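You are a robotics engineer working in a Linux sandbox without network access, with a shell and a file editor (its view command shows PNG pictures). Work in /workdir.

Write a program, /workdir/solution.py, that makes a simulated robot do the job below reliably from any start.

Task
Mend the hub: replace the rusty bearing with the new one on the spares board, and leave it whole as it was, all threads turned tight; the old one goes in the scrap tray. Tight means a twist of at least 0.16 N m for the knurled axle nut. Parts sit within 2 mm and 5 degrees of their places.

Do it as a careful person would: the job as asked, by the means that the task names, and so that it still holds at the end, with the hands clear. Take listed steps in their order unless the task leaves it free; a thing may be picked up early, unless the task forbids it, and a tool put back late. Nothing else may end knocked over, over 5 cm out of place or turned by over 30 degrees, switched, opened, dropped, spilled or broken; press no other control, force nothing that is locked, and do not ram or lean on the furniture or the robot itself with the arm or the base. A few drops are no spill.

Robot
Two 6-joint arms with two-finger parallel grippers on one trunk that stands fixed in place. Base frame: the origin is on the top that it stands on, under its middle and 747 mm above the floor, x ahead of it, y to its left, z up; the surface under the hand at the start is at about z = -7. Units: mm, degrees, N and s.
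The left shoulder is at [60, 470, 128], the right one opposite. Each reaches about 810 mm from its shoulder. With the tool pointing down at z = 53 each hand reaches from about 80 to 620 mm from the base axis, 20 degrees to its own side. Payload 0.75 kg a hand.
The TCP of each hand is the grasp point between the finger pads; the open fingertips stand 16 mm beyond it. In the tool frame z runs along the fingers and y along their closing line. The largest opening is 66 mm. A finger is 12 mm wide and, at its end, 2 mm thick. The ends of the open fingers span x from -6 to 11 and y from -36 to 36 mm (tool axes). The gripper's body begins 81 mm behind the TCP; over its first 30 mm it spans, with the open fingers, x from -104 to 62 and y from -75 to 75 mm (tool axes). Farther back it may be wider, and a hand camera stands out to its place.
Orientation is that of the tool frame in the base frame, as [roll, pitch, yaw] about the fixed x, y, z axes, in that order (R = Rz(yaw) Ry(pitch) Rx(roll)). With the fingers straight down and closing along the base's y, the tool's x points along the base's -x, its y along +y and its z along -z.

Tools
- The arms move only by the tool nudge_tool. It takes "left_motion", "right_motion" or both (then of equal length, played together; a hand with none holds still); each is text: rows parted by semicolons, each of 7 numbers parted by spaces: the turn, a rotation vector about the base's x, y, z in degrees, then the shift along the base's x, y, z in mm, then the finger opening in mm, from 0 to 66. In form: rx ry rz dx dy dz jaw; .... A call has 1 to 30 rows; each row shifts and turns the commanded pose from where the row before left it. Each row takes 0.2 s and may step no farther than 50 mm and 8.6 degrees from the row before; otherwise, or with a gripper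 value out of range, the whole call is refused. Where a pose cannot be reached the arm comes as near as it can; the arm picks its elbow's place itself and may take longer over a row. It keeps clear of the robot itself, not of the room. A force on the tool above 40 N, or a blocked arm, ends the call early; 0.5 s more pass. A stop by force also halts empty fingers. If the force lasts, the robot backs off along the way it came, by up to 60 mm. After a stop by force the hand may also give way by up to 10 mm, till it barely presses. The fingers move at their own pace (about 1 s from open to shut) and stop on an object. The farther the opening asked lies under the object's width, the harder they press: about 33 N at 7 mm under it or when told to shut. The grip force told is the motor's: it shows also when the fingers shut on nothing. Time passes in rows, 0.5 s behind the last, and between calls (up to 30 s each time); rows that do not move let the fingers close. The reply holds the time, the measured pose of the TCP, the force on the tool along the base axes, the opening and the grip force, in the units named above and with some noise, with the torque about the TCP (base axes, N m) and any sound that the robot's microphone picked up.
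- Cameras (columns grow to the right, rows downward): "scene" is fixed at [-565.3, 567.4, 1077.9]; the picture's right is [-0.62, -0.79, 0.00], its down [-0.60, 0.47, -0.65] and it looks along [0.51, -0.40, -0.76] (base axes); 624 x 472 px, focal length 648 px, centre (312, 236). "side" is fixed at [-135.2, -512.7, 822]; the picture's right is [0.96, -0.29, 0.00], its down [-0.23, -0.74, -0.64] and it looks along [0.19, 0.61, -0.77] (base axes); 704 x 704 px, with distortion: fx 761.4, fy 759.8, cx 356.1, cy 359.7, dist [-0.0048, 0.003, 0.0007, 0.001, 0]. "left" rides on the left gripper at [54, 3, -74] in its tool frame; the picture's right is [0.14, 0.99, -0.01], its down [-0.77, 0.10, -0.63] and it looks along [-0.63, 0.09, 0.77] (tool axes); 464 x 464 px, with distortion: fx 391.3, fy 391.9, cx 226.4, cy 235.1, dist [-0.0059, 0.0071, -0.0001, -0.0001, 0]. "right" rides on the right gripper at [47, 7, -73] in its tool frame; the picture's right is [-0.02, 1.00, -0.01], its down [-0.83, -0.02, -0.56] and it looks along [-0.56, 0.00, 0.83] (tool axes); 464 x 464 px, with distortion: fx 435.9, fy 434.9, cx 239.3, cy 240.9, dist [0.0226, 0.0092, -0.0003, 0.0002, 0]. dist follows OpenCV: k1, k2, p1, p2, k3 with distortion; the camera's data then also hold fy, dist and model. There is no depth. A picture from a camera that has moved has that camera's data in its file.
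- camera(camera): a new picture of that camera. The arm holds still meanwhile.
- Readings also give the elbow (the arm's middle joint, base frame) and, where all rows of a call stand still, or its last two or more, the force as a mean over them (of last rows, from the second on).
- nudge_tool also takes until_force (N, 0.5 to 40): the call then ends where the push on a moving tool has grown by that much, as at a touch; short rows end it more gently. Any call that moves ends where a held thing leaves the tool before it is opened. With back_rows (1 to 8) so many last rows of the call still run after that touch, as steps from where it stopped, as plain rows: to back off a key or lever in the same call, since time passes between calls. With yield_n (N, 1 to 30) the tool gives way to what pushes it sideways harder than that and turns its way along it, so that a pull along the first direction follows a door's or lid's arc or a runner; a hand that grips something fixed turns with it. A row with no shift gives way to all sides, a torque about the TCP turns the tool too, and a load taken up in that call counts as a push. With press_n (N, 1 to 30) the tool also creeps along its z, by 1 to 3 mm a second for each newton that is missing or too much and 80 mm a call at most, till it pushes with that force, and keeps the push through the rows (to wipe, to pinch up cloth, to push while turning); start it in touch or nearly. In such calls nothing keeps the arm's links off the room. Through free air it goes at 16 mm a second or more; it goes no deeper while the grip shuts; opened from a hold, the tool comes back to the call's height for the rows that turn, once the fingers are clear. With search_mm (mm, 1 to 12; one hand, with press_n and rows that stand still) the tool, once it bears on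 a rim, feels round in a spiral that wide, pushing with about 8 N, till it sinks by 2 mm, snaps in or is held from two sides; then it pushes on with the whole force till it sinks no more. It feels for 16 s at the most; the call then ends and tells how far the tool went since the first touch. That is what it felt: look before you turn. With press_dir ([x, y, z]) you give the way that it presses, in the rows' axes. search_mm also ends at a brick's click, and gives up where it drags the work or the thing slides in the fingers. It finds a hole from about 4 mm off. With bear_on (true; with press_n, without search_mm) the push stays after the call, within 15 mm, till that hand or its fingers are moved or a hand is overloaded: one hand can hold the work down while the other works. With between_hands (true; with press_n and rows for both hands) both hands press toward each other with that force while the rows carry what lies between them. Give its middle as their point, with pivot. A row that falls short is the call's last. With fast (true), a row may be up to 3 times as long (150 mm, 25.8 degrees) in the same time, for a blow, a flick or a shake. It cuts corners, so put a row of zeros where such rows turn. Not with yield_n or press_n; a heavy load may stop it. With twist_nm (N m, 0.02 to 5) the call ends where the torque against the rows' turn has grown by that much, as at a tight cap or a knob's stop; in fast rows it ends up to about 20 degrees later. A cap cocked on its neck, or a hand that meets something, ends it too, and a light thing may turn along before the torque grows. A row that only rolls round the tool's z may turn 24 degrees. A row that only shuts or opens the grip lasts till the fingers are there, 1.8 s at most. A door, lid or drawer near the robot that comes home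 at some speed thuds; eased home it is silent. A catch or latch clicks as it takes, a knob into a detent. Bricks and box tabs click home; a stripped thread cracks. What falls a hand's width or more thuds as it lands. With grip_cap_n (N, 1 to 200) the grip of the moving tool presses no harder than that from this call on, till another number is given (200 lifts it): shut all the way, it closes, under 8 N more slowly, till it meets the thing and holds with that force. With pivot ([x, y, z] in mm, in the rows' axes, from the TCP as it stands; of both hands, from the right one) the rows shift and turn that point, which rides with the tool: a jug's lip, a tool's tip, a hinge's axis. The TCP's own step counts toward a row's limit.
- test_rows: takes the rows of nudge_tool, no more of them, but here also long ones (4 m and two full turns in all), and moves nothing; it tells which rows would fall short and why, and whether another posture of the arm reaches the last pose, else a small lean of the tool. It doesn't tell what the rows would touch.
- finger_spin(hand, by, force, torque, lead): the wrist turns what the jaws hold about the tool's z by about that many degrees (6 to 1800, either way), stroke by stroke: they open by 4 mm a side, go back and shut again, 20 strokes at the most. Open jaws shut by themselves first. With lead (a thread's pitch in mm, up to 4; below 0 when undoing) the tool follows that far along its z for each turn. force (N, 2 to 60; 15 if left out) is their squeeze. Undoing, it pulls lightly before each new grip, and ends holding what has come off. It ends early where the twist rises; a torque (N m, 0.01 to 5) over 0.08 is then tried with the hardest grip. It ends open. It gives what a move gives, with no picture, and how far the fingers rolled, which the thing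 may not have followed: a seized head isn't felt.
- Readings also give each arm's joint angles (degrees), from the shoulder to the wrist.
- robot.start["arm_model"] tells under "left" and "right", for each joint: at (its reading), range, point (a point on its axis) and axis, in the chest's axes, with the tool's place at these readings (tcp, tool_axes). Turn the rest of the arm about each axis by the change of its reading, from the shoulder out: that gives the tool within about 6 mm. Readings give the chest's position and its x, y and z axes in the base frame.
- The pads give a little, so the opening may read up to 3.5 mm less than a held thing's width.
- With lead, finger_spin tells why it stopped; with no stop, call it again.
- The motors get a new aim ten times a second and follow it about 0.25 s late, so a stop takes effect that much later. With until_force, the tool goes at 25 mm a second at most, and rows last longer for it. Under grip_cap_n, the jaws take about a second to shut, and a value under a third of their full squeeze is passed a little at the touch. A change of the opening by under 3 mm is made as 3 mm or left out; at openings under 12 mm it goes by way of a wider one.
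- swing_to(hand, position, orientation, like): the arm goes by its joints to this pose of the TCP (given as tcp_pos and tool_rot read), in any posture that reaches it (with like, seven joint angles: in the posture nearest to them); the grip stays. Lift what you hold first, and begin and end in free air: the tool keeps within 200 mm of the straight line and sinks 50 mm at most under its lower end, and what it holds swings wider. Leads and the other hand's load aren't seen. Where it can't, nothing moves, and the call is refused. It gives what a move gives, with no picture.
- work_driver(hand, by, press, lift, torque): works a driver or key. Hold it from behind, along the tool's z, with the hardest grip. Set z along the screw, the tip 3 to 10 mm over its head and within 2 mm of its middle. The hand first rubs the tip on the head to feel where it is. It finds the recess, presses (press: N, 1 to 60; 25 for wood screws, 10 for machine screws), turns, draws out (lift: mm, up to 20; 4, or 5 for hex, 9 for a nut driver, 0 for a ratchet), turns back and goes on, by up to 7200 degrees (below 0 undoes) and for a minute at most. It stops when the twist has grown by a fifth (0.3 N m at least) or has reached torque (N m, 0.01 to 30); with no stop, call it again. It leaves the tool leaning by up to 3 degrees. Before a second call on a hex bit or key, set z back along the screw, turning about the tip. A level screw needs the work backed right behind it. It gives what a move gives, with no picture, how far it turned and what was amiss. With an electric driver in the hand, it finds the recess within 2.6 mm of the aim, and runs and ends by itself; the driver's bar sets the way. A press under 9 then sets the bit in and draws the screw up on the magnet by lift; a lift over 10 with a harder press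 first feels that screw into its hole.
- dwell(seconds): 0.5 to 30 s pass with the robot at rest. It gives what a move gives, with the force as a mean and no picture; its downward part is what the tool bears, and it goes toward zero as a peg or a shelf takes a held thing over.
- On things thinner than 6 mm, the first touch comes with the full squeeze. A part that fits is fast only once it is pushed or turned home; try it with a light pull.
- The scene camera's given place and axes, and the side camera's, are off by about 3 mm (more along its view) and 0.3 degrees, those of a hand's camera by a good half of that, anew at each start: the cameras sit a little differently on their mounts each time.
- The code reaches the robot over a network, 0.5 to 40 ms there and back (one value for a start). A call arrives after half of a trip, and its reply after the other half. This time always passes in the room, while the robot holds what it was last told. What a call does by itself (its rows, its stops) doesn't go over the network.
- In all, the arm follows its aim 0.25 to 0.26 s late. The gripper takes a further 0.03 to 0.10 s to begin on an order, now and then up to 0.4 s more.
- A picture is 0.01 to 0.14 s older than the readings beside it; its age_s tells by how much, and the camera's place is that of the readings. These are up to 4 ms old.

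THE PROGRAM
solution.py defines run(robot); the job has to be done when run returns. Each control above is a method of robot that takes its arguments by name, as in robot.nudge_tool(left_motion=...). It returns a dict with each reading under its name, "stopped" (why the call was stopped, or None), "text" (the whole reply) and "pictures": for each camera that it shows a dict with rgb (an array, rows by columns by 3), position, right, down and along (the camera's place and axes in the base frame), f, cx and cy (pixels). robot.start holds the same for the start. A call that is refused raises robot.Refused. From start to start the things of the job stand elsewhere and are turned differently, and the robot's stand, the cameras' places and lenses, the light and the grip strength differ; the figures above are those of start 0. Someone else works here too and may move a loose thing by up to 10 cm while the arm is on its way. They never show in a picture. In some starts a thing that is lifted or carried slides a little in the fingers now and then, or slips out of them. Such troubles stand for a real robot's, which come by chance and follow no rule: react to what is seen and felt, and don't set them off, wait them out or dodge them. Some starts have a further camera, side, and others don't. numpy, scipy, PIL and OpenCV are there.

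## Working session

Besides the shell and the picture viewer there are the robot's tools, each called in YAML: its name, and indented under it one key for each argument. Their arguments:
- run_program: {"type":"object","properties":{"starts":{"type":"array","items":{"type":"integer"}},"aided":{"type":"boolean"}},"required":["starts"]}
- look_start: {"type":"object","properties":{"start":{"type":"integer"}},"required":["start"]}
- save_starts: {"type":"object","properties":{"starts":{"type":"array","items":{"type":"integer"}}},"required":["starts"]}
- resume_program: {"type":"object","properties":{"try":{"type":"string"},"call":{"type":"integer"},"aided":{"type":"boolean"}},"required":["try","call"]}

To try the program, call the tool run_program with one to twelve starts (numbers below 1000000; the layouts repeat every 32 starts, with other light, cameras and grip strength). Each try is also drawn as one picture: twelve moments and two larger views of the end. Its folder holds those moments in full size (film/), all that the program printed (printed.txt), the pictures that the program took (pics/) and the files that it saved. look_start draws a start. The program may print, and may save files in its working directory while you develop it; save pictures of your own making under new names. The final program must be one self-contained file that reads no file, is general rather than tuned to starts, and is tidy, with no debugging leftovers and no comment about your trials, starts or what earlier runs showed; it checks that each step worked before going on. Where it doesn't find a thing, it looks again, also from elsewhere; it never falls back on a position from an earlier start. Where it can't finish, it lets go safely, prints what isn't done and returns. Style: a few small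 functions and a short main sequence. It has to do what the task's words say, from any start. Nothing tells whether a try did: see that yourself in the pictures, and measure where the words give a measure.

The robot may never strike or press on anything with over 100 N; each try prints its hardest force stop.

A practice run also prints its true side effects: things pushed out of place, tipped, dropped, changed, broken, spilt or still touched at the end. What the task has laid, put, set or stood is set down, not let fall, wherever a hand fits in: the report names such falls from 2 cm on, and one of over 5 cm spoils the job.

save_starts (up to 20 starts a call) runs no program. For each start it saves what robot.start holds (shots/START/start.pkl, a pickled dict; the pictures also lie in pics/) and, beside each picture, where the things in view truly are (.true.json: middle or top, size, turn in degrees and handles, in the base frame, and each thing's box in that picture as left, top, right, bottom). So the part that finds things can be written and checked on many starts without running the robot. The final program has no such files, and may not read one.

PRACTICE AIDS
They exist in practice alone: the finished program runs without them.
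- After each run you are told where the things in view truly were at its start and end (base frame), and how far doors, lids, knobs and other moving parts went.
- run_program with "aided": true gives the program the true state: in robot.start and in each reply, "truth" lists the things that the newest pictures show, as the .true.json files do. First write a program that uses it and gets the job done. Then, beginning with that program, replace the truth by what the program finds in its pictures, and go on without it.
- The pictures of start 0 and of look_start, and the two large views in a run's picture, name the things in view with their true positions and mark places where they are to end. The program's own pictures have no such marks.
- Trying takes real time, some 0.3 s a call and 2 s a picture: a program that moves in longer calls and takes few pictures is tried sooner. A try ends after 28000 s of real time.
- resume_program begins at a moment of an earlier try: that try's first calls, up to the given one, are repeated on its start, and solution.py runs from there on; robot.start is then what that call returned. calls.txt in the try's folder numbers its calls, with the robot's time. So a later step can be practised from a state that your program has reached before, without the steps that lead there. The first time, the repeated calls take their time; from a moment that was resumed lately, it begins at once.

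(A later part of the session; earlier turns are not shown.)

run_program:
  starts: [416,417,420,422,423,425,429,431,433,435,440,441]

```text
start 416: the program ran to its end; ended at 1303 s after 1051 calls; force stops 0; side effects: none; picture: runs/072_start416/film.png
truly, at the start (base frame, mm): axle stand middle [124.0, -10.0, 66.0], turned -114.0 degrees; bearing middle [26.0, -232.0, 6.0], turned -92.0 degrees; hub shell middle [124.0, -10.0, 78.0], turned -114.0 degrees; bearing middle [124.0, -10.0, 110.0], turned -114.0 degrees; dust cap middle [124.0, -10.0, 122.0], turned -114.0 degrees; knurled axle nut middle [124.0, -10.0, 138.0], turned 176.0 degrees; scrap tray top [31.0, 247.0, -4.0], turned 138.0 degrees; hub leaflet middle [358.0, -44.0, 125.0], turned -74.0 degrees; orange t-shirt middle [358.0, 458.0, 25.0], its own corners (two of the hem, then the upper outer ends) [[348.0, 544.0, -6.0], [362.0, 466.0, -6.0], [257.0, 415.0, -6.0], [435.0, 511.0, -6.0]], the middle of its top edge [325.0, 370.0, -5.0], 21% lying open; scrap tray middle [31.0, 247.0, 3.0], turned -42.0 degrees; spares board middle [49.0, -253.0, -3.0], turned -74.0 degrees
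truly, at the end (base frame, mm): axle stand middle [124.0, -10.0, 66.0], turned -114.0 degrees; bearing middle [125.0, -10.0, 45.0], turned -101.0 degrees; hub shell middle [124.0, -10.0, 78.0], turned -143.0 degrees; bearing middle [125.0, -10.0, 110.0], turned -143.0 degrees; dust cap middle [124.0, -9.0, 122.0], turned -135.0 degrees; knurled axle nut middle [124.0, -10.0, 135.0], turned -85.0 degrees; rusty bearing middle [32.0, 251.0, 1.0], turned -59.0 degrees; scrap tray top [33.0, 251.0, -4.0], turned 138.0 degrees; orange t-shirt middle [358.0, 458.0, 25.0], its own corners (two of the hem, then the upper outer ends) [[348.0, 544.0, -6.0], [362.0, 466.0, -6.0], [257.0, 415.0, -6.0], [435.0, 511.0, -6.0]], the middle of its top edge [325.0, 370.0, -5.0], 21% lying open; hub leaflet middle [358.0, -44.0, 125.0], turned -74.0 degrees; spares board middle [49.0, -253.0, -3.0], turned -74.0 degrees
The axle nut is tight at 0.28 N m.
The hub is mended, and the rusty bearing is in the scrap tray.

start 417: the program ran to its end; ended at 990 s after 771 calls; force stops 0; side effects: none; picture: runs/072_start417/film.png
truly, at the start (base frame, mm): axle stand middle [188.0, 82.0, 68.0], turned -145.0 degrees; hub shell middle [188.0, 82.0, 79.0], turned -145.0 degrees; bearing middle [67.0, -260.0, 9.0], turned 52.0 degrees; dust cap middle [188.0, 82.0, 122.0], turned -145.0 degrees; knurled axle nut middle [188.0, 82.0, 136.0], turned 67.0 degrees; rusty bearing middle [188.0, 82.0, 111.0], turned -145.0 degrees; scrap tray top [180.0, 250.0, 0.0], turned 84.0 degrees; hub leaflet middle [397.0, -95.0, 129.0], turned -89.0 degrees; orange t-shirt middle [525.0, 384.0, 29.0], its own corners (two of the hem, then the upper outer ends) [[532.0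, 470.0, -2.0], [531.0, 391.0, -2.0], [417.0, 363.0, -3.0], [611.0, 421.0, -3.0]], the middle of its top edge [475.0, 304.0, -2.0], 21% lying open; scrap tray middle [180.0, 250.0, 7.0], turned -96.0 degrees; spares board middle [37.0, -245.0, 1.0], turned -66.0 degrees
truly, at the end (base frame, mm): axle stand middle [188.0, 82.0, 68.0], turned -145.0 degrees; hub shell middle [189.0, 82.0, 79.0], turned -142.0 degrees; bearing middle [189.0, 82.0, 111.0], turned 81.0 degrees; dust cap middle [189.0, 82.0, 122.0], turned -143.0 degrees; knurled axle nut middle [188.0, 82.0, 135.0], turned -100.0 degrees; rusty bearing middle [161.0, 259.0, 5.0], turned -145.0 degrees; scrap tray top [180.0, 250.0, 0.0], turned 84.0 degrees; orange t-shirt middle [525.0, 384.0, 29.0], its own corners (two of the hem, then the upper outer ends) [[532.0, 470.0, -2.0], [531.0, 391.0, -2.0], [417.0, 363.0, -3.0], [611.0, 421.0, -3.0]], the middle of its top edge [475.0, 304.0, -2.0], 21% lying open; scrap tray middle [180.0, 250.0, 7.0], turned -96.0 degrees; hub leaflet middle [397.0, -95.0, 129.0], turned -89.0 degrees
The axle nut is tight at 0.25 N m.
The hub is mended, and the rusty bearing is in the scrap tray.

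start 420: the program ran to its end; ended at 1286 s after 1082 calls; force stops 0; side effects: none; picture: runs/072_start420/film.png
truly, at the start (base frame, mm): axle stand middle [128.0, -162.0, 73.0], turned -11.0 degrees; bearing middle [147.0, -337.0, 7.0], turned 35.0 degrees; hub shell middle [128.0, -162.0, 86.0], turned -11.0 degrees; bearing middle [128.0, -162.0, 122.0], turned -11.0 degrees; dust cap middle [128.0, -162.0, 134.0], turned -11.0 degrees; knurled axle nut middle [128.0, -162.0, 152.0], turned 68.0 degrees; scrap tray top [114.0, 152.0, -3.0], turned 50.0 degrees; orange t-shirt middle [398.0, 435.0, 26.0], its own corners (two of the hem, then the upper outer ends) [[379.0, 519.0, -5.0], [401.0, 443.0, -5.0], [301.0, 382.0, -6.0], [469.0, 495.0, -6.0]], the middle of its top edge [374.0, 344.0, -5.0], 21% lying open; spares board middle [157.0, -305.0, -2.0], turned -72.0 degrees
truly, at the end (base frame, mm): axle stand middle [128.0, -162.0, 73.0], turned -11.0 degrees; bearing middle [128.0, -163.0, 51.0], turned 97.0 degrees; hub shell middle [128.0, -163.0, 86.0], turned -12.0 degrees; bearing middle [128.0, -162.0, 122.0], turned -12.0 degrees; dust cap middle [128.0, -162.0, 134.0], turned -12.0 degrees; knurled axle nut middle [128.0, -162.0, 148.0], turned 103.0 degrees; rusty bearing middle [97.0, 157.0, 3.0], turned 45.0 degrees; scrap tray top [111.0, 154.0, -3.0], turned 49.0 degrees; orange t-shirt middle [398.0, 435.0, 26.0], its own corners (two of the hem, then the upper outer ends) [[379.0, 519.0, -5.0], [401.0, 443.0, -5.0], [301.0, 382.0, -6.0], [469.0, 495.0, -6.0]], the middle of its top edge [374.0, 344.0, -5.0], 21% lying open; spares board middle [157.0, -305.0, -2.0], turned -72.0 degrees
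The axle nut is tight at 0.35 N m.
The hub is mended, and the rusty bearing is in the scrap tray.

start 422: the program ran to its end; ended at 952 s after 770 calls; force stops 0; side effects: none; picture: runs/072_start422/film.png
truly, at the start (base frame, mm): axle stand middle [178.0, -79.0, 79.0], turned -111.0 degrees; hub shell middle [178.0, -79.0, 92.0], turned -111.0 degrees; bearing middle [199.0, -321.0, 13.0], turned 72.0 degrees; dust cap middle [178.0, -79.0, 140.0], turned -111.0 degrees; knurled axle nut middle [178.0, -79.0, 157.0], turned 128.0 degrees; rusty bearing middle [178.0, -79.0, 127.0], turned -111.0 degrees; scrap tray top [118.0, 199.0, 3.0], turned 58.0 degrees; orange t-shirt middle [438.0, 413.0, 32.0], its own corners (two of the hem, then the upper outer ends) [[417.0, 497.0, 1.0], [441.0, 421.0, 1.0], [342.0, 359.0, 1.0], [508.0, 475.0, 1.0]], the middle of its top edge [415.0, 322.0, 2.0], 21% lying open; spares board middle [185.0, -297.0, 3.0], turned -113.0 degrees
truly, at the end (base frame, mm): axle stand middle [178.0, -79.0, 79.0], turned -111.0 degrees; hub shell middle [178.0, -79.0, 92.0], turned -108.0 degrees; bearing middle [178.0, -79.0, 128.0], turned 126.0 degrees; dust cap middle [178.0, -79.0, 140.0], turned -111.0 degrees; knurled axle nut middle [178.0, -79.0, 154.0], turned -103.0 degrees; rusty bearing middle [135.0, 184.0, 9.0], turned -99.0 degrees; scrap tray top [118.0, 199.0, 3.0], turned 58.0 degrees; orange t-shirt middle [438.0, 413.0, 32.0], its own corners (two of the hem, then the upper outer ends) [[417.0, 497.0, 1.0], [441.0, 421.0, 1.0], [342.0, 359.0, 1.0], [508.0, 475.0, 1.0]], the middle of its top edge [415.0, 322.0, 2.0], 21% lying open; spares board middle [185.0, -297.0, 3.0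], turned -113.0 degrees; scrap tray middle [118.0, 199.0, 10.0], turned -122.0 degrees
The axle nut is tight at 0.27 N m.
The hub is mended, and the rusty bearing is in the scrap tray.

start 423: the program ran to its end; ended at 1210 s after 984 calls; force stops 0; side effects: none; picture: runs/072_start423/film.png
truly, at the start (base frame, mm): axle stand middle [118.0, 0.0, 67.0], turned -81.0 degrees; bearing middle [81.0, -286.0, -1.0], turned -135.0 degrees; hub shell middle [118.0, 0.0, 78.0], turned -81.0 degrees; bearing middle [118.0, 0.0, 111.0], turned -81.0 degrees; dust cap middle [118.0, 0.0, 122.0], turned -81.0 degrees; knurled axle nut middle [118.0, 0.0, 136.0], turned 151.0 degrees; scrap tray top [34.0, 216.0, -2.0], turned 80.0 degrees; hub leaflet middle [349.0, 53.0, 126.0], turned -101.0 degrees; orange t-shirt middle [289.0, 510.0, 26.0], its own corners (two of the hem, then the upper outer ends) [[264.0, 593.0, -5.0], [292.0, 519.0, -5.0], [198.0, 450.0, -5.0], [355.0, 576.0, -5.0]], the middle of its top edge [273.0, 418.0, -4.0], 21% lying open; spares board middle [159.0, -197.0, -2.0], turned -51.0 degrees; scrap tray middle [34.0, 216.0, 4.0], turned -100.0 degrees
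truly, at the end (base frame, mm): axle stand middle [118.0, 1.0, 67.0], turned -81.0 degrees; bearing middle [118.0, 1.0, 46.0], turned -13.0 degrees; hub shell middle [118.0, 1.0, 78.0], turned -81.0 degrees; bearing middle [118.0, 1.0, 111.0], turned -81.0 degrees; dust cap middle [118.0, 1.0, 122.0], turned -83.0 degrees; knurled axle nut middle [118.0, 1.0, 135.0], turned 8.0 degrees; rusty bearing middle [34.0, 226.0, 3.0], turned -30.0 degrees; scrap tray top [34.0, 217.0, -2.0], turned 80.0 degrees; orange t-shirt middle [289.0, 510.0, 26.0], its own corners (two of the hem, then the upper outer ends) [[264.0, 593.0, -5.0], [292.0, 519.0, -5.0], [198.0, 450.0, -5.0], [355.0, 576.0, -5.0]], the middle of its top edge [273.0, 418.0, -4.0], 21% lying open; spares board middle [159.0, -197.0, -2.0], turned -51.0 degrees; hub leaflet middle [349.0, 53.0, 126.0], turned -101.0 degrees
The axle nut is tight at 0.31 N m.
The hub is mended, and the rusty bearing is in the scrap tray.

start 425: the program ran to its end; ended at 1275 s after 1029 calls; force stops 0; side effects: none; picture: runs/072_start425/film.png
truly, at the start (base frame, mm): axle stand middle [167.0, 61.0, 75.0], turned -94.0 degrees; bearing middle [40.0, -294.0, 1.0], turned 20.0 degrees; hub shell middle [167.0, 61.0, 87.0], turned -94.0 degrees; bearing middle [167.0, 61.0, 122.0], turned -94.0 degrees; dust cap middle [167.0, 61.0, 134.0], turned -94.0 degrees; knurled axle nut middle [167.0, 61.0, 150.0], turned 16.0 degrees; scrap tray top [90.0, 253.0, 0.0], turned 66.0 degrees; orange t-shirt middle [376.0, 450.0, 28.0], its own corners (two of the hem, then the upper outer ends) [[365.0, 536.0, -2.0], [381.0, 458.0, -2.0], [276.0, 406.0, -3.0], [452.0, 504.0, -3.0]], the middle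 of its top edge [345.0, 361.0, -2.0], 21% lying open; scrap tray middle [90.0, 253.0, 7.0], turned -114.0 degrees; spares board middle [115.0, -250.0, 0.0], turned -59.0 degrees
truly, at the end (base frame, mm): axle stand middle [167.0, 61.0, 75.0], turned -94.0 degrees; bearing middle [167.0, 61.0, 52.0], turned 117.0 degrees; hub shell middle [167.0, 61.0, 87.0], turned -95.0 degrees; bearing middle [167.0, 61.0, 122.0], turned -95.0 degrees; dust cap middle [167.0, 61.0, 134.0], turned -94.0 degrees; knurled axle nut middle [167.0, 61.0, 148.0], turned -90.0 degrees; rusty bearing middle [85.0, 244.0, 5.0], turned -37.0 degrees; scrap tray top [90.0, 253.0, 0.0], turned 66.0 degrees; orange t-shirt middle [376.0, 450.0, 28.0], its own corners (two of the hem, then the upper outer ends) [[365.0, 536.0, -2.0], [381.0, 458.0, -2.0], [276.0, 406.0, -3.0], [452.0, 504.0, -3.0]], the middle of its top edge [345.0, 361.0, -2.0], 21% lying open; spares board middle [115.0, -250.0, 0.0], turned -59.0 degrees; scrap tray middle [90.0, 253.0, 7.0], turned -114.0 degrees; hub leaflet middle [378.0, -42.0, 129.0], turned -91.0 degrees
The axle nut is tight at 0.31 N m.
The hub is mended, and the rusty bearing is in the scrap tray.

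start 429: the program ran to its end; ended at 910 s after 721 calls; force stops 0; side effects: none; picture: runs/072_start429/film.png
truly, at the start (base frame, mm): axle stand middle [132.0, 46.0, 72.0], turned -53.0 degrees; hub shell middle [132.0, 46.0, 84.0], turned -53.0 degrees; bearing middle [209.0, -228.0, 10.0], turned -138.0 degrees; dust cap middle [132.0, 46.0, 130.0], turned -53.0 degrees; knurled axle nut middle [132.0, 46.0, 146.0], turned 165.0 degrees; rusty bearing middle [132.0, 46.0, 118.0], turned -53.0 degrees; scrap tray top [144.0, 214.0, 0.0], turned 94.0 degrees; hub leaflet middle [494.0, 27.0, 129.0], turned -93.0 degrees; scrap tray middle [144.0, 214.0, 7.0], turned -86.0 degrees; spares board middle [193.0, -223.0, 1.0], turned -77.0 degrees; orange t-shirt middle [412.0, 505.0, 29.0], its own corners (two of the hem, then the upper outer ends) [[386.0, 587.0, -2.0], [415.0, 513.0, -2.0], [321.0, 444.0, -3.0], [478.0, 571.0, -3.0]], the middle of its top edge [396.0, 412.0, -2.0], 21% lying open
truly, at the end (base frame, mm): axle stand middle [132.0, 46.0, 72.0], turned -52.0 degrees; hub shell middle [132.0, 46.0, 84.0], turned -52.0 degrees; bearing middle [132.0, 46.0, 118.0], turned -110.0 degrees; dust cap middle [132.0, 47.0, 130.0], turned -49.0 degrees; knurled axle nut middle [132.0, 46.0, 143.0], turned -22.0 degrees; rusty bearing middle [147.0, 215.0, 5.0], turned 16.0 degrees; scrap tray top [144.0, 214.0, 0.0], turned 94.0 degrees; orange t-shirt middle [412.0, 505.0, 29.0], its own corners (two of the hem, then the upper outer ends) [[386.0, 587.0, -2.0], [415.0, 513.0, -2.0], [321.0, 444.0, -3.0], [478.0, 571.0, -3.0]], the middle of its top edge [396.0, 412.0, -2.0], 21% lying open; spares board middle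 [196.0, -225.0, 1.0], turned -77.0 degrees; scrap tray middle [144.0, 214.0, 7.0], turned -86.0 degrees
The axle nut is tight at 0.27 N m.
The hub is mended, and the rusty bearing is in the scrap tray.

start 431: the program ran to its end; ended at 907 s after 711 calls; force stops 0; side effects: none; picture: runs/072_start431/film.png
truly, at the start (base frame, mm): axle stand middle [158.0, 18.0, 78.0], turned -106.0 degrees; hub shell middle [158.0, 18.0, 90.0], turned -106.0 degrees; bearing middle [180.0, -187.0, 5.0], turned -122.0 degrees; dust cap middle [158.0, 18.0, 137.0], turned -106.0 degrees; knurled axle nut middle [158.0, 18.0, 153.0], turned -31.0 degrees; rusty bearing middle [158.0, 18.0, 125.0], turned -106.0 degrees; hub leaflet middle [479.0, -57.0, 132.0], turned -103.0 degrees; scrap tray middle [219.0, 226.0, 10.0], turned -143.0 degrees; spares board middle [241.0, -286.0, 3.0], turned -94.0 degrees; orange t-shirt middle [487.0, 486.0, 32.0], its own corners (two of the hem, then the upper outer ends) [[474.0, 571.0, 1.0], [492.0, 494.0, 1.0], [388.0, 439.0, 0.0], [562.0, 541.0, 0.0]], the middle of its top edge [458.0, 396.0, 1.0], 21% lying open
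truly, at the end (base frame, mm): axle stand middle [157.0, 18.0, 78.0], turned -106.0 degrees; hub shell middle [157.0, 18.0, 90.0], turned -121.0 degrees; bearing middle [157.0, 18.0, 125.0], turned -113.0 degrees; dust cap middle [157.0, 18.0, 137.0], turned -106.0 degrees; knurled axle nut middle [157.0, 18.0, 150.0], turned -13.0 degrees; rusty bearing middle [219.0, 232.0, 9.0], turned -109.0 degrees; scrap tray top [219.0, 226.0, 3.0], turned 37.0 degrees; orange t-shirt middle [487.0, 486.0, 32.0], its own corners (two of the hem, then the upper outer ends) [[474.0, 571.0, 1.0], [492.0, 494.0, 1.0], [388.0, 439.0, 0.0], [562.0, 541.0, 0.0]], the middle of its top edge [458.0, 396.0, 1.0], 21% lying open; spares board middle [241.0, -286.0, 3.0], turned -94.0 degrees; scrap tray middle [219.0, 226.0, 10.0], turned -143.0 degrees
The axle nut is tight at 0.28 N m.
The hub is mended, and the rusty bearing is in the scrap tray.

start 433: the program ran to its end; ended at 892 s after 701 calls; force stops 0; side effects: none; picture: runs/072_start433/film.png
truly, at the start (base frame, mm): axle stand middle [69.0, -148.0, 70.0], turned -99.0 degrees; hub shell middle [69.0, -148.0, 81.0], turned -99.0 degrees; bearing middle [181.0, -376.0, 11.0], turned -157.0 degrees; dust cap middle [69.0, -148.0, 123.0], turned -99.0 degrees; knurled axle nut middle [69.0, -148.0, 138.0], turned 126.0 degrees; rusty bearing middle [69.0, -148.0, 112.0], turned -99.0 degrees; scrap tray top [193.0, 141.0, 3.0], turned 77.0 degrees; orange t-shirt middle [488.0, 369.0, 32.0], its own corners (two of the hem, then the upper outer ends) [[483.0, 456.0, 1.0], [493.0, 377.0, 1.0], [385.0, 333.0, 0.0], [568.0, 418.0, 0.0]], the middle of its top edge [451.0, 283.0, 1.0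], 21% lying open; spares board middle [156.0, -331.0, 3.0], turned -106.0 degrees; hub leaflet middle [463.0, -97.0, 132.0], turned -104.0 degrees
truly, at the end (base frame, mm): axle stand middle [69.0, -148.0, 70.0], turned -99.0 degrees; hub shell middle [69.0, -147.0, 81.0], turned -86.0 degrees; bearing middle [69.0, -147.0, 112.0], turned -64.0 degrees; dust cap middle [69.0, -148.0, 123.0], turned -97.0 degrees; knurled axle nut middle [69.0, -148.0, 135.0], turned 124.0 degrees; rusty bearing middle [196.0, 144.0, 8.0], turned 72.0 degrees; scrap tray top [192.0, 144.0, 3.0], turned 77.0 degrees; orange t-shirt middle [488.0, 369.0, 32.0], its own corners (two of the hem, then the upper outer ends) [[483.0, 456.0, 1.0], [493.0, 377.0, 1.0], [385.0, 333.0, 0.0], [568.0, 418.0, 0.0]], the middle of its top edge [451.0, 283.0, 1.0], 21% lying open; spares board middle [155.0, -330.0, 3.0], turned -106.0 degrees; hub leaflet middle [463.0, -97.0, 132.0], turned -104.0 degrees; scrap tray middle [192.0, 144.0, 10.0], turned -103.0 degrees
The axle nut is tight at 0.34 N m.
The hub is mended, and the rusty bearing is in the scrap tray.

start 435: the program ran to its end; ended at 928 s after 742 calls; force stops 0; side effects: none; picture: runs/072_start435/film.png
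truly, at the start (base frame, mm): axle stand middle [150.0, -143.0, 69.0], turned -24.0 degrees; hub shell middle [150.0, -143.0, 81.0], turned -24.0 degrees; bearing middle [259.0, -283.0, 7.0], turned 98.0 degrees; dust cap middle [150.0, -143.0, 126.0], turned -24.0 degrees; knurled axle nut middle [150.0, -143.0, 140.0], turned -97.0 degrees; rusty bearing middle [150.0, -143.0, 114.0], turned -24.0 degrees; scrap tray top [50.0, 178.0, -2.0], turned 76.0 degrees; orange t-shirt middle [317.0, 489.0, 27.0], its own corners (two of the hem, then the upper outer ends) [[285.0, 570.0, -4.0], [319.0, 498.0, -4.0], [230.0, 422.0, -5.0], [377.0, 560.0, -5.0]], the middle of its top edge [308.0, 396.0, -4.0], 21% lying open; spares board middle [222.0, -294.0, -2.0], turned -38.0 degrees
truly, at the end (base frame, mm): axle stand middle [149.0, -144.0, 69.0], turned -23.0 degrees; bearing middle [149.0, -144.0, 48.0], turned -16.0 degrees; hub shell middle [149.0, -144.0, 81.0], turned -12.0 degrees; bearing middle [149.0, -144.0, 114.0], turned 129.0 degrees; dust cap middle [149.0, -144.0, 126.0], turned -27.0 degrees; knurled axle nut middle [149.0, -144.0, 139.0], turned -82.0 degrees; rusty bearing middle [33.0, 172.0, 3.0], turned -132.0 degrees; scrap tray top [50.0, 176.0, -2.0], turned 75.0 degrees; orange t-shirt middle [317.0, 489.0, 27.0], its own corners (two of the hem, then the upper outer ends) [[285.0, 570.0, -4.0], [319.0, 498.0, -4.0], [230.0, 422.0, -5.0], [377.0, 560.0, -5.0]], the middle of its top edge [308.0, 396.0, -4.0], 21% lying open; spares board middle [222.0, -294.0, -2.0], turned -38.0 degrees
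The axle nut is tight at 0.34 N m.
The hub is mended, and the rusty bearing is in the scrap tray.

start 440: the program ran to its end; ended at 1292 s after 1056 calls; force stops 0; side effects: none; picture: runs/072_start440/film.png
truly, at the start (base frame, mm): axle stand middle [68.0, -141.0, 70.0], turned -122.0 degrees; bearing middle [223.0, -225.0, 8.0], turned -33.0 degrees; hub shell middle [68.0, -141.0, 82.0], turned -122.0 degrees; bearing middle [68.0, -141.0, 115.0], turned -122.0 degrees; dust cap middle [68.0, -141.0, 126.0], turned -122.0 degrees; knurled axle nut middle [68.0, -141.0, 140.0], turned 132.0 degrees; scrap tray top [135.0, 258.0, 0.0], turned 52.0 degrees; orange t-shirt middle [416.0, 481.0, 28.0], its own corners (two of the hem, then the upper outer ends) [[397.0, 566.0, -2.0], [419.0, 490.0, -3.0], [320.0, 428.0, -3.0], [487.0, 542.0, -3.0]], the middle of its top edge [393.0, 390.0, -2.0], 21% lying open; spares board middle [188.0, -258.0, 0.0], turned -102.0 degrees; scrap tray middle [135.0, 258.0, 6.0], turned -128.0 degrees
truly, at the end (base frame, mm): axle stand middle [68.0, -141.0, 70.0], turned -122.0 degrees; bearing middle [68.0, -141.0, 49.0], turned 4.0 degrees; hub shell middle [68.0, -141.0, 82.0], turned -159.0 degrees; bearing middle [68.0, -141.0, 115.0], turned -159.0 degrees; dust cap middle [68.0, -141.0, 126.0], turned -127.0 degrees; knurled axle nut middle [68.0, -141.0, 139.0], turned -123.0 degrees; rusty bearing middle [128.0, 270.0, 5.0], turned 162.0 degrees; scrap tray top [139.0, 259.0, 0.0], turned 52.0 degrees; orange t-shirt middle [416.0, 481.0, 28.0], its own corners (two of the hem, then the upper outer ends) [[397.0, 566.0, -2.0], [419.0, 490.0, -3.0], [320.0, 428.0, -3.0],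 [487.0, 542.0, -3.0]], the middle of its top edge [393.0, 390.0, -2.0], 21% lying open; spares board middle [188.0, -258.0, 0.0], turned -102.0 degrees; scrap tray middle [139.0, 259.0, 6.0], turned -128.0 degrees
The axle nut is tight at 0.33 N m.
The hub is mended, and the rusty bearing is in the scrap tray.

start 441: the program ran to its end; ended at 1196 s after 973 calls; force stops 0; side effects: none; picture: runs/072_start441/film.png
truly, at the start (base frame, mm): axle stand middle [171.0, -46.0, 71.0], turned 86.0 degrees; bearing middle [76.0, 322.0, 3.0], turned 116.0 degrees; hub shell middle [171.0, -46.0, 82.0], turned 86.0 degrees; bearing middle [171.0, -46.0, 115.0], turned 86.0 degrees; dust cap middle [171.0, -46.0, 126.0], turned 86.0 degrees; knurled axle nut middle [171.0, -46.0, 139.0], turned 86.0 degrees; scrap tray top [14.0, -199.0, 1.0], turned -116.0 degrees; spares board middle [150.0, 245.0, 2.0], turned 83.0 degrees; scrap tray middle [14.0, -199.0, 8.0], turned 64.0 degrees
truly, at the end (base frame, mm): axle stand middle [171.0, -46.0, 71.0], turned 86.0 degrees; bearing middle [171.0, -46.0, 50.0], turned 159.0 degrees; hub shell middle [172.0, -46.0, 82.0], turned 86.0 degrees; bearing middle [172.0, -46.0, 115.0], turned 86.0 degrees; dust cap middle [172.0, -46.0, 126.0], turned 82.0 degrees; knurled axle nut middle [171.0, -46.0, 139.0], turned 50.0 degrees; rusty bearing middle [9.0, -205.0, 6.0], turned 150.0 degrees; scrap tray top [11.0, -203.0, 1.0], turned -116.0 degrees; spares board middle [150.0, 245.0, 2.0], turned 83.0 degrees
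The axle nut is tight at 0.34 N m.
The hub is mended, and the rusty bearing is in the scrap tray.
```

```bash
cd /workdir && cmp solution.py runs/072_start416/solution.py && echo final_is_the_one_run; python3 - <<'E'
import glob,os,cv2,numpy as np
def rec(d):
    C=[(int(l.split()[0]),float(l.split()[1]),l.split()[3]) for l in open(d+'/calls.txt')]; out=[]
    for i in range(3,len(C)-12):
        if C[i-1][2]!='swing_to' and C[i][2]==C[i+1][2]=='swing_to' and C[i+2][2]=='nudge_tool' and C[i+1][1]-C[i-1][1]<1.65:
            if not out or C[i][0]-out[-1]>13: out.append(C[i][0]-1)
    return C,out
hit=miss=extra=0
for d in sorted(glob.glob('runs/06[5689]_*')+glob.glob('runs/071_*')):
    known={int(l.split('/')[0]) for l in open(d+'/dbg.txt') if 'TROUBLE' in l}; got=set(rec(d)[1])
    h=sum(any(abs(k-g)<8 for g in got) for k in known); hit+=h; miss+=len(known)-h; extra+=len(got)-h
print('check on logged runs: found',hit,'missed',miss,'false',extra)
rows=[]
for d in sorted(glob.glob('runs/072_*')):
    C,out=rec(d); print(d[-3:],out)
    pics=[f for f in sorted(glob.glob(d+'/pics/*.png'),key=lambda f:int(os.path.basename(f).split('_')[0])) if not os.path.basename(f).startswith('000_')]
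    for n in out:
        k=sum(c[2]=='camera' and c[0]<=n for c in C); ims=[]
        for f in pics[k-2:k+3]:
            im=cv2.resize(cv2.imread(f),(150,150),interpolation=cv2.INTER_AREA); cv2.putText(im,d[-3:]+' '+os.path.basename(f)[:-4],(2,12),0,.4,(0,255,255),1); ims.append(im)
        rows.append(np.hstack(ims+[ims[0]*0]*(5-len(ims))+[np.full((150,12,3),255,np.uint8)]))
if len(rows)%2: rows.append(rows[0]*0)
cv2.imwrite('tmp/m.png',np.vstack([np.hstack(rows[i:i+2]) for i in range(0,len(rows),2)]))
E
```

```text
final_is_the_one_run
check on logged runs: found 12 missed 18 false -1
416 [233]
417 []
420 [439, 482]
422 []
423 []
425 []
429 []
431 []
433 []
435 []
440 [324]
441 []
```

View /workdir/tmp/m.png

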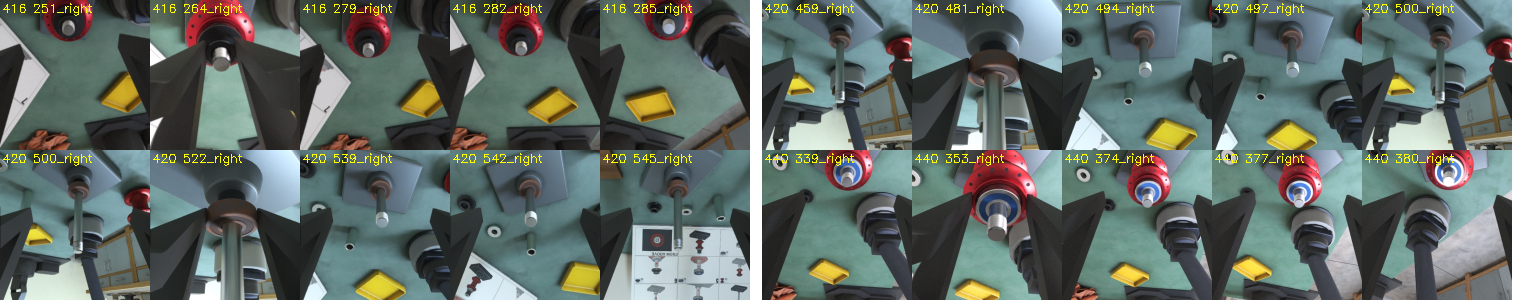

